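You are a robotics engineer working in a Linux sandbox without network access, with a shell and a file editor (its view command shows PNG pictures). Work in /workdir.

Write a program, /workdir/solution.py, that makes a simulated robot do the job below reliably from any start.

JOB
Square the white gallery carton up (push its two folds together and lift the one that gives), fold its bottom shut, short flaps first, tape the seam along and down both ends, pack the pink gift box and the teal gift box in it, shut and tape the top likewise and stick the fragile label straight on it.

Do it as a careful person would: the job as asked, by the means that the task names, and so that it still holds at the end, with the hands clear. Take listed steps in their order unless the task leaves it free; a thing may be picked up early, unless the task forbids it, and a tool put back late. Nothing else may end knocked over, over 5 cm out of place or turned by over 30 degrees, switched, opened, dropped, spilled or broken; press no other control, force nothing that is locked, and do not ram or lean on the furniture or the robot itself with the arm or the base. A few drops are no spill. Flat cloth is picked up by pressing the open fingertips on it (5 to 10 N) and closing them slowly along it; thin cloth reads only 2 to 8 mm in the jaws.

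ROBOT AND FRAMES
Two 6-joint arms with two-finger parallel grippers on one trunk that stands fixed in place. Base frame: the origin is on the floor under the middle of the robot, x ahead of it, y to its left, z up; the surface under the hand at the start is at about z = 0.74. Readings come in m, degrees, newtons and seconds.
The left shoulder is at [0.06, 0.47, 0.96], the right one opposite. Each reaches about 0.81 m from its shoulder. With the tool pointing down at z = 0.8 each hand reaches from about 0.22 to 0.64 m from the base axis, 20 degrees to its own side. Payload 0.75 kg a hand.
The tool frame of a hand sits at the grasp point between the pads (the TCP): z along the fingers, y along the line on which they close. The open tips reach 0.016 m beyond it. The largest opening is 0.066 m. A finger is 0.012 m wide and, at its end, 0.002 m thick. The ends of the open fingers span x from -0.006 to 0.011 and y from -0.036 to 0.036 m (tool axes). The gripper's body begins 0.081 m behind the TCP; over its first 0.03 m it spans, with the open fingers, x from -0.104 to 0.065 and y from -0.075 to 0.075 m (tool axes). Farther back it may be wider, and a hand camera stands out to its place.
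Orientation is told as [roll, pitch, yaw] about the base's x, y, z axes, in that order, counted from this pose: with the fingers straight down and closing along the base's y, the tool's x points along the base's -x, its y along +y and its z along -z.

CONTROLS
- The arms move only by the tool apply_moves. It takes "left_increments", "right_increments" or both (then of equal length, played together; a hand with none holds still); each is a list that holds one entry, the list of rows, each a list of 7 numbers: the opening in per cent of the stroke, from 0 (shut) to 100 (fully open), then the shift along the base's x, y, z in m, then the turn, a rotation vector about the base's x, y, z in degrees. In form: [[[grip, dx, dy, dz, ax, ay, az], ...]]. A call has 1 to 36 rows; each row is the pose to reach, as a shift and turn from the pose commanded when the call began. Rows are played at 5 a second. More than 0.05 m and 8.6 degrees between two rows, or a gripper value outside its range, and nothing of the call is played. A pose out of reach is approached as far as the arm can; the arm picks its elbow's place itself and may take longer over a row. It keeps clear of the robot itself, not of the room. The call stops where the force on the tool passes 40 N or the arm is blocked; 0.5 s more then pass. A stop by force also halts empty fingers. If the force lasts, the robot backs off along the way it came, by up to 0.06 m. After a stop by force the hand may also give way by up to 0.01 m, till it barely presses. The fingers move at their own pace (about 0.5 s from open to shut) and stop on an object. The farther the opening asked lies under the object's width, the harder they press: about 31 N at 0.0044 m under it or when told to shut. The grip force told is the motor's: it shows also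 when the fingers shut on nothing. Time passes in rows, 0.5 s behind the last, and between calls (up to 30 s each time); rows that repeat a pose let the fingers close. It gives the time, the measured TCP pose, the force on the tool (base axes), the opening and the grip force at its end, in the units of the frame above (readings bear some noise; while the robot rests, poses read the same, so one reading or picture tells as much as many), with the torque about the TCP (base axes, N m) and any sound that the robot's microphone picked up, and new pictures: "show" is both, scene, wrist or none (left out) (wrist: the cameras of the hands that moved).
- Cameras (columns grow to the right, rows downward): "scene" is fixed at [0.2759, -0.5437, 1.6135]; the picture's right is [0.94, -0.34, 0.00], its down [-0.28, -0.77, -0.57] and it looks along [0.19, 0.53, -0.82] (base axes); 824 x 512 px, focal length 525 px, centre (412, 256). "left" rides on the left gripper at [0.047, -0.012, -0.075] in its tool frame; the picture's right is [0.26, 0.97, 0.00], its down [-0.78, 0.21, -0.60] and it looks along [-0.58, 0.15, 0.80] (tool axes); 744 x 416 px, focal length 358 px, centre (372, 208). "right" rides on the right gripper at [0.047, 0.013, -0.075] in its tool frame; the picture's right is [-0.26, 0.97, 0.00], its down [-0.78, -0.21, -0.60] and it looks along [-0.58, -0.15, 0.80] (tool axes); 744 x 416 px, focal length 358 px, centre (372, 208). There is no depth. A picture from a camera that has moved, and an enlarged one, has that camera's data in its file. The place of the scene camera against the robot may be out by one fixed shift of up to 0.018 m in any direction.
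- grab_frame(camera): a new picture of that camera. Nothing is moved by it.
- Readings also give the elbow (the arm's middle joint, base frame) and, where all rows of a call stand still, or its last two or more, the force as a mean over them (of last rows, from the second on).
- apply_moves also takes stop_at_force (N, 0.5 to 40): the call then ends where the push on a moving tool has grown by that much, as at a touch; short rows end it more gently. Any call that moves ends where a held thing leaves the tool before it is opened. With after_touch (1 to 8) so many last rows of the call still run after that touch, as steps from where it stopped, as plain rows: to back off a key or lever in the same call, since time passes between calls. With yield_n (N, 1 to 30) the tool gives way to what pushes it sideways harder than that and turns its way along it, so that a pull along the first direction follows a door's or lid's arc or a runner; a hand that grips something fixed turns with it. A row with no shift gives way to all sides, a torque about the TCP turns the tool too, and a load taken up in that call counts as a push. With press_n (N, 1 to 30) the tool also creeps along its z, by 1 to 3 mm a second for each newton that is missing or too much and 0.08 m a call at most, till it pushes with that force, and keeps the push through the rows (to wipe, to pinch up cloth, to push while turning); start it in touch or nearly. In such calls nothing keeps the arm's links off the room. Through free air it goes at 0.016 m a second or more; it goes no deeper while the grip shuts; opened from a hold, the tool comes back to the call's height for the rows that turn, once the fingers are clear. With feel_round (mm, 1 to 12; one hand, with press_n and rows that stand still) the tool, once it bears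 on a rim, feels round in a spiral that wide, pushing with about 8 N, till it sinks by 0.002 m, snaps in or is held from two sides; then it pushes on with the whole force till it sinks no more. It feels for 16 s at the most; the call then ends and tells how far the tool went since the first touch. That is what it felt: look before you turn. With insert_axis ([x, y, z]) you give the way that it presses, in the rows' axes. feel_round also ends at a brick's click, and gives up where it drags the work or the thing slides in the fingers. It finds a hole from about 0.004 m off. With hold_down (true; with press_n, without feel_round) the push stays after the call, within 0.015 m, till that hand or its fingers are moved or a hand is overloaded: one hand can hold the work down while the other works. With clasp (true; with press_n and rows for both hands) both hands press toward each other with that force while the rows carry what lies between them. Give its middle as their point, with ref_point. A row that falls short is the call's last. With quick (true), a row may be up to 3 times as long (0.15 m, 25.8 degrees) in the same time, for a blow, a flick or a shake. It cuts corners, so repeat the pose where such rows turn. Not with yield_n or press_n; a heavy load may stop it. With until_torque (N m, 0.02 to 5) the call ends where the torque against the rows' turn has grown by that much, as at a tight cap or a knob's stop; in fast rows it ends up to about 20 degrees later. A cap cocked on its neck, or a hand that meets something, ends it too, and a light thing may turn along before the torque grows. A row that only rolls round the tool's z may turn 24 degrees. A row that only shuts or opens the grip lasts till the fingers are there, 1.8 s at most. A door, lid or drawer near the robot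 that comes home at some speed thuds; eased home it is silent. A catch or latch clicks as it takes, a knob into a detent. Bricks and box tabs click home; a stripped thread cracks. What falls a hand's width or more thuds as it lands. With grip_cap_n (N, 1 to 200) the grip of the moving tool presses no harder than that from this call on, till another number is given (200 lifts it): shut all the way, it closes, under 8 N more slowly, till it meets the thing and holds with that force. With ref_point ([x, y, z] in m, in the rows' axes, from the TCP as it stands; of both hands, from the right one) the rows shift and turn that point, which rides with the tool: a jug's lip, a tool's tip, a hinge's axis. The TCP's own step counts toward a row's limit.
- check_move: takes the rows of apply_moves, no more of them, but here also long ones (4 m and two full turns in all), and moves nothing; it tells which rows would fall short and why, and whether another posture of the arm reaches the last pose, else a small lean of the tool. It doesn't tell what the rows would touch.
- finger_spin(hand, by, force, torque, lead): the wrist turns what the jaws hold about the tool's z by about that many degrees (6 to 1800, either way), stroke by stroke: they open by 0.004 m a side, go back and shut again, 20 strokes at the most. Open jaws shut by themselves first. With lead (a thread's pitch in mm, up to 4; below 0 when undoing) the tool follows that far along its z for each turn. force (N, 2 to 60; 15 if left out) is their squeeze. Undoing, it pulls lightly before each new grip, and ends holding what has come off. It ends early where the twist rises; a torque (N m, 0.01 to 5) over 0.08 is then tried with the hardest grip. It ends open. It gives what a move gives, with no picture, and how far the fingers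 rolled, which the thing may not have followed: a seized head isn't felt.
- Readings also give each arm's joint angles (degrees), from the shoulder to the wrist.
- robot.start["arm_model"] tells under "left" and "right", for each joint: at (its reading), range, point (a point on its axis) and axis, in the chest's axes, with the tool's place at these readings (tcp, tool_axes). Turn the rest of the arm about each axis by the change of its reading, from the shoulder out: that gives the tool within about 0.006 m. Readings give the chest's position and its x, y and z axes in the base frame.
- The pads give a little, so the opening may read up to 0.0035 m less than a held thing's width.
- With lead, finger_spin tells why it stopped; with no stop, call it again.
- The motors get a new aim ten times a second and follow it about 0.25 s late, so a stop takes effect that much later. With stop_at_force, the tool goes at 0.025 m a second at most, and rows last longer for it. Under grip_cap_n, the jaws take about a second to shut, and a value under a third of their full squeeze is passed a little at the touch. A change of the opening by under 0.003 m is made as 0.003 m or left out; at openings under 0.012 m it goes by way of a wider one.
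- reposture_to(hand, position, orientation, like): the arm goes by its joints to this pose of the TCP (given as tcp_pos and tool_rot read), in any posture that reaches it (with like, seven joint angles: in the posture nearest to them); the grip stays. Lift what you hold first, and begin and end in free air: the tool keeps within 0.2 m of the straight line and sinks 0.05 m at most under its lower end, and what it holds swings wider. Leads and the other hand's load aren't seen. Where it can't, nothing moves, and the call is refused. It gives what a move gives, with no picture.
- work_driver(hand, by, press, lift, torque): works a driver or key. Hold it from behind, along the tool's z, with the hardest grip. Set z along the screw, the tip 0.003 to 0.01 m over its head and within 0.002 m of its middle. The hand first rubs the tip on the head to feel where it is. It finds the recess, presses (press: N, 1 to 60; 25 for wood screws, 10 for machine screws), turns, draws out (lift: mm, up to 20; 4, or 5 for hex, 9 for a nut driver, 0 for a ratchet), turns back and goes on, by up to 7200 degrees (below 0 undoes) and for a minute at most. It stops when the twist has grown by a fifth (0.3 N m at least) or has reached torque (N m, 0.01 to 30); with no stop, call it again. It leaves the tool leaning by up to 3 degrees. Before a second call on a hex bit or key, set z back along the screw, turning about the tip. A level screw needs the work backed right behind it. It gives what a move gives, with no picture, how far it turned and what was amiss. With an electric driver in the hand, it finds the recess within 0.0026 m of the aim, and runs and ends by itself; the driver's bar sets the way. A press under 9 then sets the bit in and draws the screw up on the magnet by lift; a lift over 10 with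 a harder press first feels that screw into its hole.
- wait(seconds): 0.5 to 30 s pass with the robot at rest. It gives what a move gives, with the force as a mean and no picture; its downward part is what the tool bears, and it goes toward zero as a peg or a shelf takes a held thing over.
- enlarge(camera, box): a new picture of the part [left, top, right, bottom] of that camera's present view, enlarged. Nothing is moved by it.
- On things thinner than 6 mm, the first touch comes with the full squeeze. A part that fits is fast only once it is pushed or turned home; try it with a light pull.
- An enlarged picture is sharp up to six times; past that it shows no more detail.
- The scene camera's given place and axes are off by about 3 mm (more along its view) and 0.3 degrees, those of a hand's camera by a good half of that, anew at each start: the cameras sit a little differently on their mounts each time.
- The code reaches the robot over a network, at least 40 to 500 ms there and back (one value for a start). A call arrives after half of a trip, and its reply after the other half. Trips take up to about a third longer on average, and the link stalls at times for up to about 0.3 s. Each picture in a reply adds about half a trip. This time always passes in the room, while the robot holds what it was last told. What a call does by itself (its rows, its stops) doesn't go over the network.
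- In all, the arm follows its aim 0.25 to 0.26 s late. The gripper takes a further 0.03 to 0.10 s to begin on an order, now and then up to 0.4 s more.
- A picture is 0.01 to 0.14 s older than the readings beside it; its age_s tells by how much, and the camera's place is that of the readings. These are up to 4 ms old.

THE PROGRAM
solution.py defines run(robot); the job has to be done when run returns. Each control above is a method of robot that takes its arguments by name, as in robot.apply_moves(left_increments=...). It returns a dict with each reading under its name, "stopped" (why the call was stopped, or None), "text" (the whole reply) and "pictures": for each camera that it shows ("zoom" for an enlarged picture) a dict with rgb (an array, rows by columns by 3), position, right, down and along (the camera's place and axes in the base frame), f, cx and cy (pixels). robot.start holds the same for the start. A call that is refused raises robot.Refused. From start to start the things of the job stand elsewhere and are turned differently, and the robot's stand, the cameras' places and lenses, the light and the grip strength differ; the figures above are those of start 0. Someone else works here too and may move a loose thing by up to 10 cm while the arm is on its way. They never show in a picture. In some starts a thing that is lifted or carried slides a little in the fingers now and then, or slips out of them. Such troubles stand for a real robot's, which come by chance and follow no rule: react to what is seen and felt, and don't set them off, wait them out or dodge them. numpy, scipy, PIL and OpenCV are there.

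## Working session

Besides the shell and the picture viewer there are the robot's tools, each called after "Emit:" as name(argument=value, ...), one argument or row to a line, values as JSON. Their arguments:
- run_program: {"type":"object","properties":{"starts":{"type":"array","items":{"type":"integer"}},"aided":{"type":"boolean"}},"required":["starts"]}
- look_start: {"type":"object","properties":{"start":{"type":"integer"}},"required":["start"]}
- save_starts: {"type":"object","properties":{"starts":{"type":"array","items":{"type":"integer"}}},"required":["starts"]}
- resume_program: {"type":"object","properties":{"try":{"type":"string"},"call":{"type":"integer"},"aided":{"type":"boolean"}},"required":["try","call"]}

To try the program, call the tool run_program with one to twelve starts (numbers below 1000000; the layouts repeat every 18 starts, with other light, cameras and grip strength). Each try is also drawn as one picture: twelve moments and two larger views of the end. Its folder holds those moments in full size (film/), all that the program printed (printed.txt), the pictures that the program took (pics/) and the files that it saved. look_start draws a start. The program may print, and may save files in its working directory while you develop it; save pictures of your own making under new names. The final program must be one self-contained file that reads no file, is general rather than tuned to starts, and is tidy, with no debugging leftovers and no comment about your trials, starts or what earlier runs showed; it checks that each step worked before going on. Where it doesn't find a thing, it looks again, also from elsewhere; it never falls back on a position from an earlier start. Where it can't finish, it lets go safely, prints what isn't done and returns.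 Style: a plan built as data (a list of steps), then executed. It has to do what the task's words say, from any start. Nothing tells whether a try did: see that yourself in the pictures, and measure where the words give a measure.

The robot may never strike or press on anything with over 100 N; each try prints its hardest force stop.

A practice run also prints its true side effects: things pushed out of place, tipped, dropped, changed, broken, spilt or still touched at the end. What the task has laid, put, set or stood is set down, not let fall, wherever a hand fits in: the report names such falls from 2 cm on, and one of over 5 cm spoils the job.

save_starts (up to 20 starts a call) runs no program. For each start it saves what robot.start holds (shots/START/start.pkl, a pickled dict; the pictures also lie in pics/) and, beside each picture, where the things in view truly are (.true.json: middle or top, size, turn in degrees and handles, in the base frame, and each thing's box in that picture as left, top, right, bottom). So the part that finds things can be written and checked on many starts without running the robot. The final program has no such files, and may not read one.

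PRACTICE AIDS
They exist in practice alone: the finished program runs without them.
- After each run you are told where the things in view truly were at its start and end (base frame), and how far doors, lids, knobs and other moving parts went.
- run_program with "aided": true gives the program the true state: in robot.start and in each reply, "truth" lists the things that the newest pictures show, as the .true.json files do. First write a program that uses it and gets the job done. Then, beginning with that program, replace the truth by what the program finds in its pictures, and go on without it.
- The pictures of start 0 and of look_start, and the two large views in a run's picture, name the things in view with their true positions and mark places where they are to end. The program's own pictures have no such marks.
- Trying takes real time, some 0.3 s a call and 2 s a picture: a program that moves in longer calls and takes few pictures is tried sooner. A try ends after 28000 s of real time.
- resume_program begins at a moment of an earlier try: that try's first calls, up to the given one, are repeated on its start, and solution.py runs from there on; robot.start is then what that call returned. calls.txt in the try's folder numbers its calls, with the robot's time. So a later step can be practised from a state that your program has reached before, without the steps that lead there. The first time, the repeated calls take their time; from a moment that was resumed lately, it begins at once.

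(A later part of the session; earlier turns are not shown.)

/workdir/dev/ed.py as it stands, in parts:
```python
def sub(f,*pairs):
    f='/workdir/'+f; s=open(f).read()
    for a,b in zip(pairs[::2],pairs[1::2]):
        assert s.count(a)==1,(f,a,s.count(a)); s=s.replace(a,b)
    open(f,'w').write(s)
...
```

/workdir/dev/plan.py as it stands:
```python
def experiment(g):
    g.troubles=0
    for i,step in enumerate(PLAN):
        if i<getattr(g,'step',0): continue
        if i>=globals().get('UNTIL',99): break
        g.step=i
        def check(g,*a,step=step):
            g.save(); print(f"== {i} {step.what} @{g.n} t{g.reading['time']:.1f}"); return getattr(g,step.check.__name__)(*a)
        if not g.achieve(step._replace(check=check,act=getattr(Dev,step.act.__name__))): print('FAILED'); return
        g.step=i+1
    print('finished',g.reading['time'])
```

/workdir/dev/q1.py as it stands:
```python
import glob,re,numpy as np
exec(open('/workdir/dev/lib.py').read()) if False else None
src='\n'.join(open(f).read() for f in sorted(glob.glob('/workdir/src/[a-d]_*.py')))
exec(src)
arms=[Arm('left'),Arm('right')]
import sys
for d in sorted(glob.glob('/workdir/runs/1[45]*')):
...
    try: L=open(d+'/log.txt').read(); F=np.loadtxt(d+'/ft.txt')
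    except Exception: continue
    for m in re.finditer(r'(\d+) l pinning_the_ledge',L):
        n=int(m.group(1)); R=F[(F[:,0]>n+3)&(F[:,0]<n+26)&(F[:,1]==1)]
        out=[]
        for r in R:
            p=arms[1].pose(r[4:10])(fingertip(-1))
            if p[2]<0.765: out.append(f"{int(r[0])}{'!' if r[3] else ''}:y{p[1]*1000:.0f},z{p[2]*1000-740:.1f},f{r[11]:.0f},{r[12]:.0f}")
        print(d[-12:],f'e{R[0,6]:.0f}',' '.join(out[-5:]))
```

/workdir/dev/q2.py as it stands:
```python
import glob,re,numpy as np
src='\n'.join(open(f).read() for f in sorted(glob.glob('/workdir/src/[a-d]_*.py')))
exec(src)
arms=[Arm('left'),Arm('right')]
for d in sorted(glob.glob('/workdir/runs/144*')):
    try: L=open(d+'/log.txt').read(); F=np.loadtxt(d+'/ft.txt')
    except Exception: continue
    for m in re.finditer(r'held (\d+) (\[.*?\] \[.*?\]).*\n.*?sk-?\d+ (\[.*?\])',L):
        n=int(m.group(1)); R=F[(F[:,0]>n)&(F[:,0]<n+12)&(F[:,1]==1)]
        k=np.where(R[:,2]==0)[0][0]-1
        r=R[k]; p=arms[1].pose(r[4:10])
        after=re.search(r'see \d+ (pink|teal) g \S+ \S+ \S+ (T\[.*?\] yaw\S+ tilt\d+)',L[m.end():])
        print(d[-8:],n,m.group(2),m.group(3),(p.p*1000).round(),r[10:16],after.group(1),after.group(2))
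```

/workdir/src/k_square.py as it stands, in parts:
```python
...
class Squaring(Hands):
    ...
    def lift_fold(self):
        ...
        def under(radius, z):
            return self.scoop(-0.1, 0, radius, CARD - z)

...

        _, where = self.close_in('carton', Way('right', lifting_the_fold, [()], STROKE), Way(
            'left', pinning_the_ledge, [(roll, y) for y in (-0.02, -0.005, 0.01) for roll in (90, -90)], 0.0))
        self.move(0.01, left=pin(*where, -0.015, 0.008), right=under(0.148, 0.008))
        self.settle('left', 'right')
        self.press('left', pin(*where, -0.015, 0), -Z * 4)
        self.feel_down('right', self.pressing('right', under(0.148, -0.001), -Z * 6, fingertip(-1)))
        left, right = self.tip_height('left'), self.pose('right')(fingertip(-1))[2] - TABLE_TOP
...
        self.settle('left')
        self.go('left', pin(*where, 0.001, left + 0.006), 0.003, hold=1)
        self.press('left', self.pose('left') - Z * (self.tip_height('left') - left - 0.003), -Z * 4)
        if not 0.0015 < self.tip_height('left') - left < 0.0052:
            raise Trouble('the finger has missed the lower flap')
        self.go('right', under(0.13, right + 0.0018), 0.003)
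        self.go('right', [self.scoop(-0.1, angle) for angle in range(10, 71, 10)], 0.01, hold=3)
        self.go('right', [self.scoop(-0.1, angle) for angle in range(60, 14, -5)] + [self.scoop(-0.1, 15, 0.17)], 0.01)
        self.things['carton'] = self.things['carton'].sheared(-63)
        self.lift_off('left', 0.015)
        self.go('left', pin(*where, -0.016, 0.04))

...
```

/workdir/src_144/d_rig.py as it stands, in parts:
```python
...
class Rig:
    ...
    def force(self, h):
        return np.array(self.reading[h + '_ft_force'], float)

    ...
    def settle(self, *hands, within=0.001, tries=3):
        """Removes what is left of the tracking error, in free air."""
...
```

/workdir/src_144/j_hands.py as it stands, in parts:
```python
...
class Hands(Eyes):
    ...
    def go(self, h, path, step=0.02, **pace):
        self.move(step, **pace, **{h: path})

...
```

Emit:
resume_program(
  try="144_start137",
  call=102,
  aided=true,
)

```text
start 137: the program ran to its end; ended at 363 s after 55 calls; force stops 0; side effects: none; picture: runs/150_start137/film.png
truly, at the start (base frame, m): white gallery carton middle [0.42, -0.07, 0.742], turned -90.0 degrees; pink gift box middle [0.307, 0.181, 0.757], turned -75.0 degrees; white gallery carton inside top [0.375, -0.07, 0.813], turned -90.0 degrees; teal gift box middle [0.414, 0.178, 0.757], turned -98.0 degrees; fragile label middle [0.548, 0.209, 0.815], turned -85.0 degrees; white gallery carton left bottom flap middle [0.338, -0.04, 0.748], turned to 0.0 degrees (shut 90.0, open 0.0); white gallery carton front bottom flap middle [0.334, -0.07, 0.742], turned to 0.0 degrees (shut 90.0, open 0.0); white gallery carton left wall middle [0.42, -0.04, 0.748], turned to 2.0 degrees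 (shut 90.0, open 0.0); white gallery carton back bottom flap middle [0.334, -0.21, 0.751], turned to 0.0 degrees (shut 90.0, open 0.0); white gallery carton back wall middle [0.42, -0.21, 0.751], turned to 178.0 degrees (shut 90.0, open 0.0); white gallery carton left top flap middle [0.502, -0.04, 0.748], turned to 0.0 degrees (shut 90.0, open 0.0); white gallery carton front top flap middle [0.506, -0.07, 0.742], turned to 0.0 degrees (shut 90.0, open 0.0); white gallery carton right bottom flap middle [0.338, -0.24, 0.744], turned to -0.0 degrees (shut 90.0, open 0.0); white gallery carton right wall middle [0.42, -0.24, 0.744], turned to 2.0 degrees (shut 90.0, open 0.0); label feeder middle [0.573, 0.211, 0.777], turned -85.0 degrees; white gallery carton back top flap middle [0.506, -0.21, 0.751], turned to 0.0 degrees (shut 90.0, open 0.0)
truly, at the end (base frame, m): white gallery carton middle [0.468, -0.058, 0.742], turned -101.0 degrees; pink gift box middle [0.307, 0.181, 0.757], turned -75.0 degrees; teal gift box middle [0.414, 0.178, 0.757], turned -98.0 degrees; fragile label middle [0.548, 0.209, 0.815], turned -85.0 degrees; white gallery carton right bottom flap middle [0.368, -0.143, 0.813], turned to 1.4 degrees (shut 90.0, open 0.0); white gallery carton back bottom flap middle [0.383, -0.044, 0.886], turned to -0.5 degrees (shut 90.0, open 0.0); label feeder middle [0.573, 0.211, 0.777], turned -85.0 degrees; white gallery carton right wall middle [0.449, -0.159, 0.814], turned to 88.9 degrees (shut 90.0, open 0.0); white gallery carton left bottom flap middle [0.406, 0.056, 0.814], turned to 0.0 degrees (shut 90.0, open 0.0); white gallery carton back wall middle [0.468, -0.061, 0.885], turned to 91.1 degrees (shut 90.0, open 0.0); white gallery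 carton left wall middle [0.487, 0.041, 0.814], turned to 88.9 degrees (shut 90.0, open 0.0)
truly, parts that move: white gallery carton left bottom flap turns from 90 (shut) to 0 (open) degrees: 0 at the start, 0 to 0 on the way, 0 at the end; white gallery carton front bottom flap turns from 90 (shut) to 0 (open) degrees: 0 at the start, -0.3 to 0 on the way, -0 at the end; white gallery carton left wall turns from 90 (shut) to 0 (open) degrees: 2 at the start, 2 to 135 on the way, 88.9 at the end; white gallery carton back bottom flap turns from 90 (shut) to 0 (open) degrees: 0 at the start, -0.5 to 0 on the way, -0.5 at the end; white gallery carton back wall turns from 90 (shut) to 0 (open) degrees: 178 at the start, 45 to 178 on the way, 91.1 at the end; white gallery carton left top flap turns from 90 (shut) to 0 (open) degrees: 0 at the start, 0 to 0 on the way, 0 at the end; white gallery carton front top flap turns from 90 (shut) to 0 (open) degrees: 0 at the start, 0 to 0.2 on the way, 0.2 at the end; white gallery carton right bottom flap turns from 90 (shut) to 0 (open) degrees: -0 at the start, -0 to 5.5 on the way, 1.4 at the end
```

Emit:
resume_program(
  try="144_start135",
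  call=136,
  aided=true,
)

```text
start 135: the program ran to its end; ended at 394 s after 57 calls; force stops 0; side effects: none; picture: runs/151_start135/film.png
truly, at the start (base frame, m): white gallery carton middle [0.47, -0.12, 0.742], turned -90.0 degrees; pink gift box middle [0.38, 0.121, 0.757], turned -83.0 degrees; white gallery carton inside top [0.425, -0.12, 0.813], turned -90.0 degrees; teal gift box middle [0.477, 0.134, 0.757], turned -87.0 degrees; fragile label middle [0.584, 0.148, 0.815], turned -88.0 degrees; white gallery carton left bottom flap middle [0.388, -0.09, 0.748], turned to 0.0 degrees (shut 90.0, open 0.0); label feeder middle [0.61, 0.15, 0.777], turned -88.0 degrees; white gallery carton front bottom flap middle [0.384, -0.12, 0.742], turned to 0.0 degrees (shut 90.0, open 0.0); white gallery carton back bottom flap middle [0.384, -0.26, 0.751], turned to 0.0 degrees (shut 90.0, open 0.0); white gallery carton left wall middle [0.47, -0.09, 0.748], turned to 2.0 degrees (shut 90.0, open 0.0); white gallery carton right bottom flap middle [0.388, -0.29, 0.744], turned to -0.0 degrees (shut 90.0, open 0.0); white gallery carton back wall middle [0.47, -0.26, 0.751], turned to 178.0 degrees (shut 90.0, open 0.0); white gallery carton right wall middle [0.47, -0.29, 0.744], turned to 2.0 degrees (shut 90.0, open 0.0); white gallery carton left top flap middle [0.552, -0.09, 0.748], turned to 0.0 degrees (shut 90.0, open 0.0); white gallery carton front top flap middle [0.556, -0.12, 0.742], turned to 0.0 degrees (shut 90.0, open 0.0); white gallery carton back top flap middle [0.556, -0.26, 0.751], turned to 0.0 degrees (shut 90.0, open 0.0)
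truly, at the end (base frame, m): white gallery carton middle [0.481, -0.108, 0.742], turned -102.0 degrees; pink gift box middle [0.38, 0.121, 0.757], turned -83.0 degrees; teal gift box middle [0.477, 0.134, 0.757], turned -87.0 degrees; fragile label middle [0.584, 0.148, 0.815], turned -88.0 degrees; white gallery carton back bottom flap middle [0.396, -0.093, 0.886], turned to -0.4 degrees (shut 90.0, open 0.0); white gallery carton right bottom flap middle [0.379, -0.192, 0.814], turned to 1.3 degrees (shut 90.0, open 0.0); white gallery carton right wall middle [0.46, -0.209, 0.814], turned to 88.9 degrees (shut 90.0, open 0.0); white gallery carton back wall middle [0.48, -0.111, 0.885], turned to 91.1 degrees (shut 90.0, open 0.0); label feeder middle [0.61, 0.15, 0.777], turned -88.0 degrees
truly, parts that move: white gallery carton left bottom flap turns from 90 (shut) to 0 (open) degrees: 0 at the start, 0 to 0 on the way, 0 at the end; white gallery carton front bottom flap turns from 90 (shut) to 0 (open) degrees: 0 at the start, 0 to 0 on the way, -0 at the end; white gallery carton back bottom flap turns from 90 (shut) to 0 (open) degrees: 0 at the start, -0.4 to 0.5 on the way, -0.4 at the end; white gallery carton left wall turns from 90 (shut) to 0 (open) degrees: 2 at the start, 2 to 135 on the way, 88.9 at the end; white gallery carton right bottom flap turns from 90 (shut) to 0 (open) degrees: -0 at the start, -0 to 5.2 on the way, 1.3 at the end; white gallery carton back wall turns from 90 (shut) to 0 (open) degrees: 178 at the start, 45 to 178 on the way, 91.1 at the end; white gallery carton right wall turns from 90 (shut) to 0 (open) degrees: 2 at the start, 2 to 135 on the way, 88.9 at the end; white gallery carton left top flap turns from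 90 (shut) to 0 (open) degrees: 0 at the start, 0 to 0 on the way, 0 at the end
```

Emit:
resume_program(
  try="144_start133",
  call=86,
  aided=true,
)

```text
start 133: the program ran to its end; ended at 305 s after 52 calls; force stops 0; side effects: none; picture: runs/152_start133/film.png
truly, at the start (base frame, m): white gallery carton middle [0.42, -0.02, 0.742], turned -90.0 degrees; pink gift box middle [0.302, 0.265, 0.757], turned -81.0 degrees; white gallery carton inside top [0.375, -0.02, 0.813], turned -90.0 degrees; teal gift box middle [0.408, 0.231, 0.757], turned -88.0 degrees; fragile label middle [0.542, 0.253, 0.815], turned -86.0 degrees; white gallery carton front bottom flap middle [0.334, -0.02, 0.742], turned to 0.0 degrees (shut 90.0, open 0.0); white gallery carton left bottom flap middle [0.338, 0.01, 0.748], turned to 0.0 degrees (shut 90.0, open 0.0); white gallery carton back bottom flap middle [0.334, -0.16, 0.751], turned to 0.0 degrees (shut 90.0, open 0.0); white gallery carton left wall middle [0.42, 0.01, 0.748], turned to 2.0 degrees (shut 90.0, open 0.0); white gallery carton back wall middle [0.42, -0.16, 0.751], turned to 178.0 degrees (shut 90.0, open 0.0); white gallery carton left top flap middle [0.502, 0.01, 0.748], turned to 0.0 degrees (shut 90.0, open 0.0); white gallery carton front top flap middle [0.506, -0.02, 0.742], turned to 0.0 degrees (shut 90.0, open 0.0); white gallery carton back top flap middle [0.506, -0.16, 0.751], turned to 0.0 degrees (shut 90.0, open 0.0); label feeder middle [0.568, 0.254, 0.777], turned -86.0 degrees; red tape gun middle [0.45, -0.435, 0.769], turned 20.0 degrees
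truly, at the end (base frame, m): white gallery carton middle [0.473, -0.009, 0.742], turned -97.0 degrees; pink gift box middle [0.302, 0.265, 0.757], turned -81.0 degrees; teal gift box middle [0.408, 0.231, 0.757], turned -88.0 degrees; fragile label middle [0.542, 0.253, 0.815], turned -86.0 degrees; red tape gun middle [0.45, -0.435, 0.769], turned 20.0 degrees; label feeder middle [0.568, 0.254, 0.777], turned -86.0 degrees; white gallery carton right bottom flap middle [0.378, -0.1, 0.813], turned to 1.4 degrees (shut 90.0, open 0.0); white gallery carton left bottom flap middle [0.404, 0.101, 0.814], turned to -0.0 degrees (shut 90.0, open 0.0); white gallery carton right wall middle [0.46, -0.111, 0.814], turned to 88.9 degrees (shut 90.0, open 0.0); white gallery carton left wall middle [0.486, 0.091, 0.814], turned to 88.9 degrees (shut 90.0, open 0.0); white gallery carton right top flap middle [0.542, -0.122, 0.813], turned to -0.0 degrees (shut 90.0, open 0.0); white gallery carton back bottom flap middle [0.387, -0.001, 0.886], turned to -0.4 degrees (shut 90.0, open 0.0); white gallery carton back wall middle [0.473, -0.011, 0.885], turned to 91.1 degrees (shut 90.0, open 0.0)
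truly, parts that move: white gallery carton front bottom flap turns from 90 (shut) to 0 (open) degrees: 0 at the start, -0.3 to 0 on the way, -0 at the end; white gallery carton left bottom flap turns from 90 (shut) to 0 (open) degrees: 0 at the start, 0 to 0 on the way, -0 at the end; white gallery carton back bottom flap turns from 90 (shut) to 0 (open) degrees: 0 at the start, -0.4 to 0 on the way, -0.4 at the end; white gallery carton left wall turns from 90 (shut) to 0 (open) degrees: 2 at the start, 2 to 135 on the way, 88.9 at the end; white gallery carton back wall turns from 90 (shut) to 0 (open) degrees: 178 at the start, 45 to 178 on the way, 91.1 at the end; white gallery carton left top flap turns from 90 (shut) to 0 (open) degrees: 0 at the start, 0 to 0 on the way, 0 at the end; white gallery carton front top flap turns from 90 (shut) to 0 (open) degrees: 0 at the start, 0 to 0.2 on the way, 0.2 at the end; white gallery carton back top flap turns from 90 (shut) to 0 (open) degrees: 0 at the start, 0 to 0 on the way, 0 at the end
```

```bash
cd /workdir && sed -i 's#runs/14\[5-9\]\*#runs/1[45]*#; s#^for d in \(.*\):$#import sys\nfor d in \1:\n    if int(d[14:17])<int(sys.argv[1]): continue#' dev/q1.py; python3 dev/q1.py 149; grep -h "see.* 1v" runs/149*/log.txt runs/15[0-2]*/log.txt | cut -c1-100
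```

```text
149_start130 e149 113:y-297,z1.4,f-3,8 114:y-297,z1.3,f-5,14 115:y-297,z1.2,f-5,16 116:y-297,z1.1,f-7,21 117:y-294,z7.7,f1,-6
150_start137 e149 121:y-297,z-0.2,f-5,11 122:y-297,z-0.2,f-3,10 123:y-298,z-0.5,f-7,20 124:y-296,z4.0,f-2,-8 128:y-280,z1.1,f-5,5
151_start135 e149 154:y-332,z-0.8,f-1,9 155:y-332,z-0.9,f-2,11 156:y-332,z-1.0,f-6,18 157:y-331,z2.6,f-2,-8 161:y-315,z-0.4,f-4,6
152_start133 e141 104:y-260,z-1.0,f-2,7 105:y-260,z-1.1,f-4,12 106:y-260,z-1.3,f-5,17 107:y-258,z2.1,f-0,-7 111:y-242,z0.4,f-5,6
  see 95 carton 1v b1.00 s0.07 no truth [ 439 -143  746] psi76 up0.00 sk-88 [0,0,0,0] [0,1,0,0]
  see 131 carton 1v b1.00 s0.07 T[ 444 -136  772] psi75 up0.00 sk-66 [0,-1,1,0] [0,0,0,0] | d[-2 -1 
  see 152 carton 1v b0.99 s0.05 T[470 -56 814] psi79 up0.00 sk-1 [0,0,1,0] [0,0,0,0] | d[-2 -2  0] r
  see 104 carton 1v b1.00 s0.10 T[ 439 -141  749] psi77 up-0.00 sk-88 [0,0,0,0] [0,0,0,0] | d[ 1 -2 
  see 136 carton 1v b1.00 s0.10 T[ 443 -135  773] psi76 up0.00 sk-66 [0,0,1,0] [0,0,0,0] | d[ 1 -2  
  see 157 carton 1v b1.00 s0.06 T[468 -59 814] psi79 up0.00 sk-1 [0,0,1,0] [0,0,0,0] | d[ 1 -3  0] r
  see 138 carton 1v b1.00 s0.10 T[ 448 -191  749] psi75 up-0.00 sk-88 [0,0,0,0] [0,0,0,0] | d[-2  2 
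  see 172 carton 1v b1.00 s0.10 T[ 451 -184  775] psi75 up0.00 sk-65 [0,0,1,0] [0,0,0,0] | d[-2  2 -
  see 193 carton 1v b1.00 s0.06 T[ 480 -110  814] psi78 up0.00 sk-1 [0,0,1,0] [0,0,0,0] | d[-2  1  0
  see 87 carton 1v b1.00 s0.05 T[453 -92 746] psi81 up0.00 sk-88 [0,0,0,0] [0,0,0,0] | d[-5  1 -1] r
  see 118 carton 1v b1.00 s0.05 T[456 -85 773] psi80 up0.00 sk-66 [0,0,1,0] [0,0,0,0] | d[-5  1  0] 
  see 138 carton 1v b0.98 s0.05 T[473 -10 814] psi83 up0.00 sk-1 [0,0,1,0] [0,0,0,0] | d[-5  0  0] r
```

```bash
cd /workdir && sed -i 's/n+26/n+30/' dev/q1.py; python3 dev/q1.py 149 | head -1; cat > /tmp/e.py <<'E'
exec(open('dev/ed.py').read())
sub('src/k_square.py',"""right=under(0.148, right + 0.0025))
        self.settle('left')""","""right=under(0.148, right + 0.0025))
        self.settle('left', 'right')""")
E
python3 /tmp/e.py; dev/mk dev/plan.py PATIENCE=8 UNTIL=3
```

```text
149_start130 e149 114:y-297,z1.3,f-5,14 115:y-297,z1.2,f-5,16 116:y-297,z1.1,f-7,21 117:y-294,z7.7,f1,-6 123:y-281,z3.4,f-2,5
built
```

Emit:
resume_program(
  try="144_start130",
  call=93,
  aided=true,
)

```text
start 130: the program ran to its end; ended at 295 s after 56 calls; force stops 0; side effects: none; picture: runs/153_start130/film.png
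truly, at the start (base frame, m): white gallery carton middle [0.419, -0.072, 0.742], turned -90.0 degrees; pink gift box middle [0.304, 0.213, 0.757], turned -76.0 degrees; white gallery carton inside top [0.375, -0.072, 0.813], turned -90.0 degrees; teal gift box middle [0.417, 0.17, 0.757], turned -101.0 degrees; fragile label middle [0.531, 0.221, 0.815], turned -100.0 degrees; white gallery carton left bottom flap middle [0.337, -0.042, 0.748], turned to 0.0 degrees (shut 90.0, open 0.0); white gallery carton front bottom flap middle [0.333, -0.072, 0.742], turned to 0.0 degrees (shut 90.0, open 0.0); white gallery carton back bottom flap middle [0.333, -0.212, 0.751], turned to 0.0 degrees (shut 90.0, open 0.0); white gallery carton left wall middle [0.419, -0.042, 0.748], turned to 2.0 degrees (shut 90.0, open 0.0); label feeder middle [0.556, 0.216, 0.777], turned -100.0 degrees; white gallery carton right bottom flap middle [0.336, -0.242, 0.744], turned to -0.0 degrees (shut 90.0, open 0.0); white gallery carton back wall middle [0.419, -0.212, 0.751], turned to 178.0 degrees (shut 90.0, open 0.0); white gallery carton right wall middle [0.419, -0.242, 0.744], turned to 2.0 degrees (shut 90.0, open 0.0); white gallery carton left top flap middle [0.502, -0.042, 0.748], turned to 0.0 degrees (shut 90.0, open 0.0); white gallery carton front top flap middle [0.506, -0.072, 0.742], turned to 0.0 degrees (shut 90.0, open 0.0); white gallery carton back top flap middle [0.505, -0.212, 0.751], turned to 0.0 degrees (shut 90.0, open 0.0)
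truly, at the end (base frame, m): white gallery carton middle [0.47, -0.058, 0.742], turned -101.0 degrees; pink gift box middle [0.304, 0.213, 0.757], turned -76.0 degrees; teal gift box middle [0.417, 0.17, 0.757], turned -101.0 degrees; fragile label middle [0.531, 0.221, 0.815], turned -100.0 degrees; red tape gun middle [0.459, -0.471, 0.769], turned -8.0 degrees; label feeder middle [0.556, 0.216, 0.777], turned -100.0 degrees; white gallery carton right bottom flap middle [0.37, -0.143, 0.814], turned to 1.3 degrees (shut 90.0, open 0.0); white gallery carton right wall middle [0.451, -0.16, 0.814], turned to 88.8 degrees (shut 90.0, open 0.0); white gallery carton left bottom flap middle [0.408, 0.056, 0.814], turned to 0.0 degrees (shut 90.0, open 0.0); white gallery carton right top flap middle [0.532, -0.175, 0.813], turned to -0.0 degrees (shut 90.0, open 0.0); white gallery carton left wall middle [0.489, 0.041, 0.814], turned to 88.8 degrees (shut 90.0, open 0.0)
truly, parts that move: white gallery carton left bottom flap turns from 90 (shut) to 0 (open) degrees: 0 at the start, 0 to 0 on the way, 0 at the end; white gallery carton front bottom flap turns from 90 (shut) to 0 (open) degrees: 0 at the start, -0.2 to 0 on the way, -0 at the end; white gallery carton back bottom flap turns from 90 (shut) to 0 (open) degrees: 0 at the start, -0.5 to 0 on the way, -0.5 at the end; white gallery carton left wall turns from 90 (shut) to 0 (open) degrees: 2 at the start, 2 to 135 on the way, 88.8 at the end; white gallery carton right bottom flap turns from 90 (shut) to 0 (open) degrees: -0 at the start, -0 to 5.5 on the way, 1.3 at the end; white gallery carton back wall turns from 90 (shut) to 0 (open) degrees: 178 at the start, 45 to 178 on the way, 91.2 at the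 end; white gallery carton right wall turns from 90 (shut) to 0 (open) degrees: 2 at the start, 2 to 135 on the way, 88.8 at the end; white gallery carton left top flap turns from 90 (shut) to 0 (open) degrees: 0 at the start, 0 to 0 on the way, 0 at the end
solution.py:2812: RuntimeWarning: Mean of empty slice.
  A,B=np.array(A),np.array(B); R=Rotation.align_vectors(B-B.mean(0),A-A.mean(0))[0].as_matrix()
  ret = ret.dtype.type(ret / rcount)
```

Emit:
resume_program(
  try="144_start137",
  call=102,
  aided=true,
)

```text
start 137: the program ran to its end; ended at 415 s after 89 calls; force stops 1, the hardest at 45 N; side effects: none; picture: runs/154_start137/film.png
truly, at the start (base frame, m): white gallery carton middle [0.42, -0.07, 0.742], turned -90.0 degrees; pink gift box middle [0.307, 0.181, 0.757], turned -75.0 degrees; white gallery carton inside top [0.375, -0.07, 0.813], turned -90.0 degrees; teal gift box middle [0.414, 0.178, 0.757], turned -98.0 degrees; fragile label middle [0.548, 0.209, 0.815], turned -85.0 degrees; white gallery carton left bottom flap middle [0.338, -0.04, 0.748], turned to 0.0 degrees (shut 90.0, open 0.0); white gallery carton front bottom flap middle [0.334, -0.07, 0.742], turned to 0.0 degrees (shut 90.0, open 0.0); white gallery carton left wall middle [0.42, -0.04, 0.748], turned to 2.0 degrees (shut 90.0, open 0.0); white gallery carton back bottom flap middle [0.334, -0.21, 0.751], turned to 0.0 degrees (shut 90.0, open 0.0); white gallery carton back wall middle [0.42, -0.21, 0.751], turned to 178.0 degrees (shut 90.0, open 0.0); white gallery carton left top flap middle [0.502, -0.04, 0.748], turned to 0.0 degrees (shut 90.0, open 0.0); white gallery carton front top flap middle [0.506, -0.07, 0.742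], turned to 0.0 degrees (shut 90.0, open 0.0); white gallery carton right bottom flap middle [0.338, -0.24, 0.744], turned to -0.0 degrees (shut 90.0, open 0.0); white gallery carton right wall middle [0.42, -0.24, 0.744], turned to 2.0 degrees (shut 90.0, open 0.0); label feeder middle [0.573, 0.211, 0.777], turned -85.0 degrees; white gallery carton back top flap middle [0.506, -0.21, 0.751], turned to 0.0 degrees (shut 90.0, open 0.0)
truly, at the end (base frame, m): white gallery carton middle [0.474, -0.062, 0.742], turned -101.0 degrees; pink gift box middle [0.307, 0.181, 0.757], turned -75.0 degrees; teal gift box middle [0.414, 0.178, 0.757], turned -98.0 degrees; fragile label middle [0.548, 0.209, 0.815], turned -85.0 degrees; white gallery carton right bottom flap middle [0.373, -0.147, 0.813], turned to 1.4 degrees (shut 90.0, open 0.0); white gallery carton back bottom flap middle [0.389, -0.048, 0.886], turned to -0.9 degrees (shut 90.0, open 0.0); label feeder middle [0.573, 0.211, 0.777], turned -85.0 degrees; white gallery carton right wall middle [0.454, -0.163, 0.814], turned to 88.9 degrees (shut 90.0, open 0.0); white gallery carton left bottom flap middle [0.412, 0.053, 0.814], turned to -0.5 degrees (shut 90.0, open 0.0); white gallery carton back wall middle [0.473, -0.065, 0.885], turned to 91.1 degrees (shut 90.0, open 0.0)
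truly, parts that move: white gallery carton left bottom flap turns from 90 (shut) to 0 (open) degrees: 0 at the start, -0.5 to 0 on the way, -0.5 at the end; white gallery carton front bottom flap turns from 90 (shut) to 0 (open) degrees: 0 at the start, -0.2 to 0 on the way, -0 at the end; white gallery carton left wall turns from 90 (shut) to 0 (open) degrees: 2 at the start, 2 to 135 on the way, 88.9 at the end; white gallery carton back bottom flap turns from 90 (shut) to 0 (open) degrees: 0 at the start, -0.9 to 0 on the way, -0.9 at the end; white gallery carton back wall turns from 90 (shut) to 0 (open) degrees: 178 at the start, 45 to 178 on the way, 91.1 at the end; white gallery carton left top flap turns from 90 (shut) to 0 (open) degrees: 0 at the start, 0 to 0 on the way, 0 at the end; white gallery carton front top flap turns from 90 (shut) to 0 (open) degrees: 0 at the start, 0 to 0.2 on the way, 0.2 at the end; white gallery carton right bottom flap turns from 90 (shut) to 0 (open) degrees: -0 at the start, -0 to 6.3 on the way, 1.4 at the end
```

Emit:
resume_program(
  try="144_start129",
  call=89,
  aided=true,
)

```text
start 129: the program ran to its end; ended at 320 s after 56 calls; force stops 0; side effects: none; picture: runs/155_start129/film.png
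truly, at the start (base frame, m): white gallery carton middle [0.42, -0.02, 0.742], turned -90.0 degrees; pink gift box middle [0.307, 0.255, 0.757], turned -101.0 degrees; white gallery carton inside top [0.375, -0.02, 0.813], turned -90.0 degrees; teal gift box middle [0.438, 0.261, 0.757], turned -112.0 degrees; fragile label middle [0.54, 0.263, 0.815], turned -86.0 degrees; white gallery carton left bottom flap middle [0.338, 0.01, 0.748], turned to 0.0 degrees (shut 90.0, open 0.0); white gallery carton front bottom flap middle [0.334, -0.02, 0.742], turned to 0.0 degrees (shut 90.0, open 0.0); white gallery carton left wall middle [0.42, 0.01, 0.748], turned to 2.0 degrees (shut 90.0, open 0.0); white gallery carton back bottom flap middle [0.334, -0.16, 0.751], turned to 0.0 degrees (shut 90.0, open 0.0); white gallery carton back wall middle [0.42, -0.16, 0.751], turned to 178.0 degrees (shut 90.0, open 0.0); white gallery carton left top flap middle [0.502, 0.01, 0.748], turned to 0.0 degrees (shut 90.0, open 0.0); white gallery carton front top flap middle [0.506, -0.02, 0.742], turned to 0.0 degrees (shut 90.0, open 0.0); white gallery carton right bottom flap middle [0.338, -0.19, 0.744], turned to -0.0 degrees (shut 90.0, open 0.0); white gallery carton right wall middle [0.42, -0.19, 0.744], turned to 2.0 degrees (shut 90.0, open 0.0); label feeder middle [0.566, 0.265, 0.777], turned -86.0 degrees; white gallery carton back top flap middle [0.506, -0.16, 0.751], turned to 0.0 degrees (shut 90.0, open 0.0)
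truly, at the end (base frame, m): white gallery carton middle [0.47, -0.005, 0.742], turned -99.0 degrees; pink gift box middle [0.307, 0.255, 0.757], turned -101.0 degrees; teal gift box middle [0.438, 0.261, 0.757], turned -112.0 degrees; fragile label middle [0.54, 0.263, 0.815], turned -86.0 degrees; red tape gun middle [0.463, -0.438, 0.769], turned 0.0 degrees; label feeder middle [0.566, 0.265, 0.777], turned -86.0 degrees; white gallery carton left bottom flap middle [0.404, 0.108, 0.814], turned to 0.0 degrees (shut 90.0, open 0.0); white gallery carton right bottom flap middle [0.372, -0.093, 0.813], turned to 1.4 degrees (shut 90.0, open 0.0); white gallery carton right wall middle [0.453, -0.107, 0.814], turned to 88.8 degrees (shut 90.0, open 0.0); white gallery carton left wall middle [0.486, 0.095, 0.814], turned to 88.8 degrees (shut 90.0, open 0.0); white gallery carton right top flap middle [0.535, -0.12, 0.813], turned to -0.0 degrees (shut 90.0, open 0.0); white gallery carton back bottom flap middle [0.384, 0.006, 0.886], turned to -0.5 degrees (shut 90.0, open 0.0)
truly, parts that move: white gallery carton left bottom flap turns from 90 (shut) to 0 (open) degrees: 0 at the start, 0 to 0 on the way, 0 at the end; white gallery carton front bottom flap turns from 90 (shut) to 0 (open) degrees: 0 at the start, -0.6 to 0.1 on the way, -0 at the end; white gallery carton left wall turns from 90 (shut) to 0 (open) degrees: 2 at the start, 2 to 135 on the way, 88.8 at the end; white gallery carton back bottom flap turns from 90 (shut) to 0 (open) degrees: 0 at the start, -0.5 to 0 on the way, -0.5 at the end; white gallery carton back wall turns from 90 (shut) to 0 (open) degrees: 178 at the start, 45 to 178 on the way, 91.2 at the end; white gallery carton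 left top flap turns from 90 (shut) to 0 (open) degrees: 0 at the start, 0 to 0 on the way, 0 at the end; white gallery carton front top flap turns from 90 (shut) to 0 (open) degrees: 0 at the start, 0 to 0.4 on the way, 0.4 at the end; white gallery carton right bottom flap turns from 90 (shut) to 0 (open) degrees: -0 at the start, -0 to 5.3 on the way, 1.4 at the end
```

```bash
cd /workdir && python3 dev/q1.py 153; grep -h "see.* 1v" runs/15[3-5]*/log.txt | cut -c1-100;  dev/mk dev/plan.py PATIENCE=8 UNTIL=10
```

```text
153_start130 e150 114:y-294,z7.0,f-2,-9 115:y-296,z5.3,f1,7 116:y-296,z5.1,f0,4 117:y-296,z4.3,f2,4 120:y-282,z3.1,f-7,6
154_start137 e149 123:y-295,z-0.4,f-8,16 124:y-294,z4.2,f-2,-9 125:y-294,z4.2,f2,3 126:y-295,z1.9,f2,4 129!:y-289,z-0.0,f-2,5
154_start137 e150 155:y-295,z-0.3,f-4,12 156:y-295,z-0.5,f-9,16 157:y-296,z-0.6,f-4,20 158:y-294,z2.1,f-1,-9 163:y-279,z0.1,f-9,8
155_start129 e143 113:y-254,z1.8,f-7,19 114:y-251,z5.0,f-1,-7 115:y-252,z4.6,f1,-9 117:y-252,z5.3,f0,-6 120:y-236,z4.1,f-7,6
  see 95 carton 1v b0.93 s0.07 no truth [ 439 -143  747] psi76 up0.00 sk-88 [0,0,0,0] [0,1,0,0]
  see 128 carton 1v b1.00 s0.07 T[ 444 -136  772] psi76 up-0.00 sk-66 [0,0,1,0] [0,0,0,0] | d[-1 -1 
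  see 149 carton 1v b1.00 s0.05 T[470 -59 814] psi79 up0.00 sk-1 [0,0,1,0] [0,0,0,0] | d[-2 -2  0] r
  see 104 carton 1v b1.00 s0.10 T[ 439 -141  749] psi77 up-0.00 sk-88 [0,0,0,0] [0,0,0,0] | d[ 1 -2 
  see 137 carton 1v b1.00 s0.10 T[ 444 -143  746] psi75 up0.00 sk-88 [0,0,0,0] [0,0,0,0] | d[ 1 -2  
  see 171 carton 1v b1.00 s0.10 T[ 449 -140  773] psi75 up0.00 sk-65 [0,0,1,-1] [0,0,0,0] | d[ 1 -2 
  see 191 carton 1v b0.99 s0.06 T[473 -63 814] psi79 up0.00 sk-1 [0,0,1,-1] [0,0,0,0] | d[ 2 -3  0] 
  see 91 carton 1v b1.00 s0.07 T[449 -87 746] psi78 up0.00 sk-88 [0,0,0,0] [0,0,0,0] | d[-1 -4  0] r
  see 128 carton 1v b1.00 s0.07 T[450 -80 773] psi78 up0.00 sk-66 [0,0,1,0] [0,0,0,0] | d[-1 -5  0] 
  see 145 carton 1v b1.00 s0.06 T[469  -6 814] psi81 up0.00 sk-1 [0,0,1,0] [0,0,0,0] | d[-1 -5  0] r
built
```

Emit:
resume_program(
  try="144_start133",
  call=361,
  aided=true,
)

```text
start 133: the program ran to its end; ended at 956 s after 95 calls; force stops 0; side effects: none; picture: runs/156_start133/film.png
truly, at the start (base frame, m): white gallery carton middle [0.42, -0.02, 0.742], turned -90.0 degrees; pink gift box middle [0.302, 0.265, 0.757], turned -81.0 degrees; white gallery carton inside top [0.375, -0.02, 0.813], turned -90.0 degrees; teal gift box middle [0.408, 0.231, 0.757], turned -88.0 degrees; fragile label middle [0.542, 0.253, 0.815], turned -86.0 degrees; white gallery carton front bottom flap middle [0.334, -0.02, 0.742], turned to 0.0 degrees (shut 90.0, open 0.0); white gallery carton left bottom flap middle [0.338, 0.01, 0.748], turned to 0.0 degrees (shut 90.0, open 0.0); white gallery carton back bottom flap middle [0.334, -0.16, 0.751], turned to 0.0 degrees (shut 90.0, open 0.0); white gallery carton left wall middle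 [0.42, 0.01, 0.748], turned to 2.0 degrees (shut 90.0, open 0.0); white gallery carton back wall middle [0.42, -0.16, 0.751], turned to 178.0 degrees (shut 90.0, open 0.0); white gallery carton left top flap middle [0.502, 0.01, 0.748], turned to 0.0 degrees (shut 90.0, open 0.0); white gallery carton front top flap middle [0.506, -0.02, 0.742], turned to 0.0 degrees (shut 90.0, open 0.0); white gallery carton back top flap middle [0.506, -0.16, 0.751], turned to 0.0 degrees (shut 90.0, open 0.0); label feeder middle [0.568, 0.254, 0.777], turned -86.0 degrees; red tape gun middle [0.45, -0.435, 0.769], turned 20.0 degrees
truly, at the end (base frame, m): white gallery carton middle [0.506, -0.24, 0.792], turned -65.0 degrees; pink gift box middle [0.459, -0.311, 0.764], turned -153.0 degrees; teal gift box middle [0.432, -0.252, 0.764], turned -155.0 degrees; fragile label middle [0.542, 0.253, 0.815], turned -86.0 degrees; white gallery carton back top flap middle [0.379, -0.306, 0.879], turned to 0.3 degrees (shut 90.0, open 0.0); white gallery carton right top flap middle [0.487, -0.365, 0.875], turned to -0.0 degrees (shut 90.0, open 0.0); white gallery carton back wall middle [0.379, -0.306, 0.792], turned to 92.1 degrees (shut 90.0, open 0.0); white gallery carton right wall middle [0.486, -0.365, 0.792], turned to 87.9 degrees (shut 90.0, open 0.0); white gallery carton left top flap middle [0.402, -0.188, 0.874], turned to 12.8 degrees (shut 90.0, open 0.0); red tape gun middle [0.448, -0.549, 0.769], turned 21.0 degrees; white gallery carton back bottom flap middle [0.411, -0.29, 0.742], turned to 90.3 degrees (shut 90.0, open 0.0); white gallery carton front top flap middle [0.506, -0.24, 0.879], turned to 1.2 degrees (shut 90.0, open 0.0); white gallery carton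 left wall middle [0.399, -0.181, 0.792], turned to 87.9 degrees (shut 90.0, open 0.0); white gallery carton front bottom flap middle [0.474, -0.255, 0.742], turned to 90.4 degrees (shut 90.0, open 0.0); label feeder middle [0.568, 0.254, 0.777], turned -86.0 degrees
truly, parts that move: white gallery carton front bottom flap turns from 90 (shut) to 0 (open) degrees: 0 at the start, -0.3 to 90.6 on the way, 90.4 at the end; white gallery carton left bottom flap turns from 90 (shut) to 0 (open) degrees: 0 at the start, -0.1 to 157.3 on the way, 90.1 at the end; white gallery carton back bottom flap turns from 90 (shut) to 0 (open) degrees: 0 at the start, -0.6 to 90.5 on the way, 90.3 at the end; white gallery carton left wall turns from 90 (shut) to 0 (open) degrees: 2 at the start, 2 to 135 on the way, 87.9 at the end; white gallery carton back wall turns from 90 (shut) to 0 (open) degrees: 178 at the start, 45 to 178 on the way, 92.1 at the end; white gallery carton left top flap turns from 90 (shut) to 0 (open) degrees: 0 at the start, 0 to 34.4 on the way, 12.8 at the end; white gallery carton front top flap turns from 90 (shut) to 0 (open) degrees: 0 at the start, -2.7 to 2.1 on the way, 1.2 at the end; white gallery carton back top flap turns from 90 (shut) to 0 (open) degrees: 0 at the start, 0 to 5.1 on the way, 0.3 at the end
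```

Emit:
resume_program(
  try="144_start137",
  call=422,
  aided=true,
)

```text
start 137: the program ran to its end; ended at 1119 s after 122 calls; force stops 1, the hardest at 45 N; side effects: none; picture: runs/157_start137/film.png
truly, at the start (base frame, m): white gallery carton middle [0.42, -0.07, 0.742], turned -90.0 degrees; pink gift box middle [0.307, 0.181, 0.757], turned -75.0 degrees; white gallery carton inside top [0.375, -0.07, 0.813], turned -90.0 degrees; teal gift box middle [0.414, 0.178, 0.757], turned -98.0 degrees; fragile label middle [0.548, 0.209, 0.815], turned -85.0 degrees; white gallery carton left bottom flap middle [0.338, -0.04, 0.748], turned to 0.0 degrees (shut 90.0, open 0.0); white gallery carton front bottom flap middle [0.334, -0.07, 0.742], turned to 0.0 degrees (shut 90.0, open 0.0); white gallery carton left wall middle [0.42, -0.04, 0.748], turned to 2.0 degrees (shut 90.0, open 0.0); white gallery carton back bottom flap middle [0.334, -0.21, 0.751], turned to 0.0 degrees (shut 90.0, open 0.0); white gallery carton back wall middle [0.42, -0.21, 0.751], turned to 178.0 degrees (shut 90.0, open 0.0); white gallery carton left top flap middle [0.502, -0.04, 0.748], turned to 0.0 degrees (shut 90.0, open 0.0); white gallery carton front top flap middle [0.506, -0.07, 0.742], turned to 0.0 degrees (shut 90.0, open 0.0); white gallery carton right bottom flap middle [0.338, -0.24, 0.744], turned to -0.0 degrees (shut 90.0, open 0.0); white gallery carton right wall middle [0.42, -0.24, 0.744], turned to 2.0 degrees (shut 90.0, open 0.0); label feeder middle [0.573, 0.211, 0.777], turned -85.0 degrees; white gallery carton back top flap middle [0.506, -0.21, 0.751], turned to 0.0 degrees (shut 90.0, open 0.0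)
truly, at the end (base frame, m): white gallery carton middle [0.501, -0.235, 0.792], turned -64.0 degrees; pink gift box middle [0.456, -0.309, 0.764], turned 24.0 degrees; teal gift box middle [0.43, -0.247, 0.764], turned 26.0 degrees; fragile label middle [0.548, 0.209, 0.815], turned -85.0 degrees; white gallery carton back top flap middle [0.375, -0.304, 0.879], turned to 0.5 degrees (shut 90.0, open 0.0); white gallery carton right top flap middle [0.482, -0.361, 0.875], turned to 0.0 degrees (shut 90.0, open 0.0); white gallery carton back wall middle [0.374, -0.304, 0.792], turned to 92.7 degrees (shut 90.0, open 0.0); white gallery carton right wall middle [0.482, -0.361, 0.792], turned to 87.3 degrees (shut 90.0, open 0.0); white gallery carton left top flap middle [0.397, -0.185, 0.874], turned to 13.2 degrees (shut 90.0, open 0.0); red tape gun middle [0.449, -0.54, 0.769], turned 3.0 degrees; white gallery carton front top flap middle [0.5, -0.235, 0.879], turned to 1.1 degrees (shut 90.0, open 0.0); white gallery carton left wall middle [0.393, -0.178, 0.792], turned to 87.3 degrees (shut 90.0, open 0.0); white gallery carton left bottom flap middle [0.41, -0.209, 0.746], turned to 90.0 degrees (shut 90.0, open 0.0); label feeder middle [0.573, 0.211, 0.777], turned -85.0 degrees
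truly, parts that move: white gallery carton left bottom flap turns from 90 (shut) to 0 (open) degrees: 0 at the start, -0.4 to 160 on the way, 90 at the end; white gallery carton front bottom flap turns from 90 (shut) to 0 (open) degrees: 0 at the start, -1.5 to 90.6 on the way, 90.4 at the end; white gallery carton left wall turns from 90 (shut) to 0 (open) degrees: 2 at the start, 2 to 135 on the way, 87.3 at the end; white gallery carton back bottom flap turns from 90 (shut) to 0 (open) degrees: 0 at the start, -1.1 to 90.4 on the way, 90.3 at the end; white gallery carton back wall turns from 90 (shut) to 0 (open) degrees: 178 at the start, 45 to 178 on the way, 92.7 at the end; white gallery carton left top flap turns from 90 (shut) to 0 (open) degrees: 0 at the start, 0 to 34.4 on the way, 13.2 at the end; white gallery carton front top flap turns from 90 (shut) to 0 (open) degrees: 0 at the start, -0.6 to 1.6 on the way, 1.1 at the end; white gallery carton right bottom flap turns from 90 (shut) to 0 (open) degrees: -0 at the start, -0 to 158.6 on the way, 90 at the end
```

```bash
cd /workdir && sed -i "s#runs/144\*#runs/15[6-9]*#" dev/q2.py; python3 dev/q2.py
```

```text
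start133 398 [ 3 -2  1] [ 0.9  0.2 -0.8] [13,0,0,1] [ 482. -288.  804.] [ 2.5   2.2   3.4  -0.17  0.14 -0.2 ] pink T[ 459 -311  765] yaw-153.0 tilt0
start133 444 [ 4 -2  2] [ 0.9  0.  -0.9] [13,0,0,1] [ 464. -245.  805.] [ 3.    1.1   3.6  -0.06  0.24  0.1 ] teal T[ 432 -252  764] yaw-155.0 tilt6
start137 467 [ 4 -2 -4] [-0.1 -0.   0.6] [13,0,0,1] [ 486. -287.  799.] [ 1.5   1.3   3.6  -0.16  0.15 -0.18] pink T[ 456 -307  764] yaw25.0 tilt0
start137 530 [0 2 0] [ 0.8 -0.8 -2.1] [13,0,0,1] [ 461. -240.  802.] [-0.1  -0.5   3.6  -0.11  0.21  0.12] teal T[ 430 -247  764] yaw26.0 tilt6
```

```bash
cd /workdir && cat > /tmp/e.py <<'E'
exec(open('dev/ed.py').read())
sub('src/k_square.py',"""right=under(0.148, right + 0.0025))
        self.settle('left', 'right')""","""right=under(0.148, right + 0.0025))
        self.settle('left')""",
"""        self.go('right', under(0.13, right + 0.0018), 0.003)
""","""        for radius in (0.139, 0.136, 0.133, 0.13):
            self.go('right', under(radius, right + 0.0012), 0.003)
            if radius < 0.139 and np.linalg.norm(self.force('right')) > 15:    # wedged under the fold
                break
""")
E
python3 /tmp/e.py; dev/mk dev/plan.py PATIENCE=8 UNTIL=3; grep -n -A26 "def lift_fold" src/k_square.py | tail -8; sed -n '/pinning_the_ledge, \[/,/def push_wall/p' src/k_square.py
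```

```text
built
92-        self.settle('left', 'right')
93-        self.press('left', pin(*where, -0.015, 0), -Z * 4)
94-        self.feel_down('right', self.pressing('right', under(0.148, -0.001), -Z * 6, fingertip(-1)))
95-        left, right = self.tip_height('left'), self.pose('right')(fingertip(-1))[2] - TABLE_TOP
96-        self.move(0.004, left=pin(*where, -0.012, left + 0.006), right=under(0.148, right + 0.0025))
97-        self.settle('left')
98-        self.go('left', pin(*where, 0.001, left + 0.006), 0.003, hold=1)
99-        self.press('left', self.pose('left') - Z * (self.tip_height('left') - left - 0.003), -Z * 4)
            'left', pinning_the_ledge, [(roll, y) for y in (-0.02, -0.005, 0.01) for roll in (90, -90)], 0.0))
        self.move(0.01, left=pin(*where, -0.015, 0.008), right=under(0.148, 0.008))
        self.settle('left', 'right')
        self.press('left', pin(*where, -0.015, 0), -Z * 4)
        self.feel_down('right', self.pressing('right', under(0.148, -0.001), -Z * 6, fingertip(-1)))
        left, right = self.tip_height('left'), self.pose('right')(fingertip(-1))[2] - TABLE_TOP
        self.move(0.004, left=pin(*where, -0.012, left + 0.006), right=under(0.148, right + 0.0025))
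        self.settle('left')
        self.go('left', pin(*where, 0.001, left + 0.006), 0.003, hold=1)
        self.press('left', self.pose('left') - Z * (self.tip_height('left') - left - 0.003), -Z * 4)
        if not 0.0015 < self.tip_height('left') - left < 0.0052:
            raise Trouble('the finger has missed the lower flap')
        for radius in (0.139, 0.136, 0.133, 0.13):
            self.go('right', under(radius, right + 0.0012), 0.003)
            if radius < 0.139 and np.linalg.norm(self.force('right')) > 15:    # wedged under the fold
                break
        self.go('right', [self.scoop(-0.1, angle) for angle in range(10, 71, 10)], 0.01, hold=3)
        self.go('right', [self.scoop(-0.1, angle) for angle in range(60, 14, -5)] + [self.scoop(-0.1, 15, 0.17)], 0.01)
        self.things['carton'] = self.things['carton'].sheared(-63)
        self.lift_off('left', 0.015)
        self.go('left', pin(*where, -0.016, 0.04))

    def push_wall(self):
```

Emit:
resume_program(
  try="144_start130",
  call=93,
  aided=true,
)

```text
start 130: the program ran to its end; ended at 299 s after 62 calls; force stops 0; side effects: none; picture: runs/158_start130/film.png
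truly, at the start (base frame, m): white gallery carton middle [0.419, -0.072, 0.742], turned -90.0 degrees; pink gift box middle [0.304, 0.213, 0.757], turned -76.0 degrees; white gallery carton inside top [0.375, -0.072, 0.813], turned -90.0 degrees; teal gift box middle [0.417, 0.17, 0.757], turned -101.0 degrees; fragile label middle [0.531, 0.221, 0.815], turned -100.0 degrees; white gallery carton left bottom flap middle [0.337, -0.042, 0.748], turned to 0.0 degrees (shut 90.0, open 0.0); white gallery carton front bottom flap middle [0.333, -0.072, 0.742], turned to 0.0 degrees (shut 90.0, open 0.0); white gallery carton back bottom flap middle [0.333, -0.212, 0.751], turned to 0.0 degrees (shut 90.0, open 0.0); white gallery carton left wall middle [0.419, -0.042, 0.748], turned to 2.0 degrees (shut 90.0, open 0.0); label feeder middle [0.556, 0.216, 0.777], turned -100.0 degrees; white gallery carton right bottom flap middle [0.336, -0.242, 0.744], turned to -0.0 degrees (shut 90.0, open 0.0); white gallery carton back wall middle [0.419, -0.212, 0.751], turned to 178.0 degrees (shut 90.0, open 0.0); white gallery carton right wall middle [0.419, -0.242, 0.744], turned to 2.0 degrees (shut 90.0, open 0.0); white gallery carton left top flap middle [0.502, -0.042, 0.748], turned to 0.0 degrees (shut 90.0, open 0.0); white gallery carton front top flap middle [0.506, -0.072, 0.742], turned to 0.0 degrees (shut 90.0, open 0.0); white gallery carton back top flap middle [0.505, -0.212, 0.751], turned to 0.0 degrees (shut 90.0, open 0.0)
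truly, at the end (base frame, m): white gallery carton middle [0.471, -0.059, 0.742], turned -102.0 degrees; pink gift box middle [0.304, 0.213, 0.757], turned -76.0 degrees; teal gift box middle [0.417, 0.17, 0.757], turned -101.0 degrees; fragile label middle [0.531, 0.221, 0.815], turned -100.0 degrees; red tape gun middle [0.459, -0.471, 0.769], turned -8.0 degrees; label feeder middle [0.556, 0.216, 0.777], turned -100.0 degrees; white gallery carton right bottom flap middle [0.37, -0.142, 0.813], turned to 1.4 degrees (shut 90.0, open 0.0); white gallery carton left bottom flap middle [0.411, 0.056, 0.814], turned to 0.0 degrees (shut 90.0, open 0.0); white gallery carton right wall middle [0.45, -0.16, 0.814], turned to 88.8 degrees (shut 90.0, open 0.0); white gallery carton right top flap middle [0.531, -0.176, 0.813], turned to -0.0 degrees (shut 90.0, open 0.0)
truly, parts that move: white gallery carton left bottom flap turns from 90 (shut) to 0 (open) degrees: 0 at the start, 0 to 0 on the way, 0 at the end; white gallery carton front bottom flap turns from 90 (shut) to 0 (open) degrees: 0 at the start, -0.2 to 0 on the way, -0 at the end; white gallery carton back bottom flap turns from 90 (shut) to 0 (open) degrees: 0 at the start, -0.7 to 0 on the way, -0.7 at the end; white gallery carton left wall turns from 90 (shut) to 0 (open) degrees: 2 at the start, 2 to 135 on the way, 88.8 at the end; white gallery carton right bottom flap turns from 90 (shut) to 0 (open) degrees: -0 at the start, -0 to 5.7 on the way, 1.4 at the end; white gallery carton back wall turns from 90 (shut) to 0 (open) degrees: 178 at the start, 45 to 178 on the way, 91.2 at the end; white gallery carton right wall turns from 90 (shut) to 0 (open) degrees: 2 at the start, 2 to 135 on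 the way, 88.8 at the end; white gallery carton left top flap turns from 90 (shut) to 0 (open) degrees: 0 at the start, 0 to 0 on the way, 0 at the end
solution.py:2815: RuntimeWarning: Mean of empty slice.
  A,B=np.array(A),np.array(B); R=Rotation.align_vectors(B-B.mean(0),A-A.mean(0))[0].as_matrix()
  ret = ret.dtype.type(ret / rcount)
```

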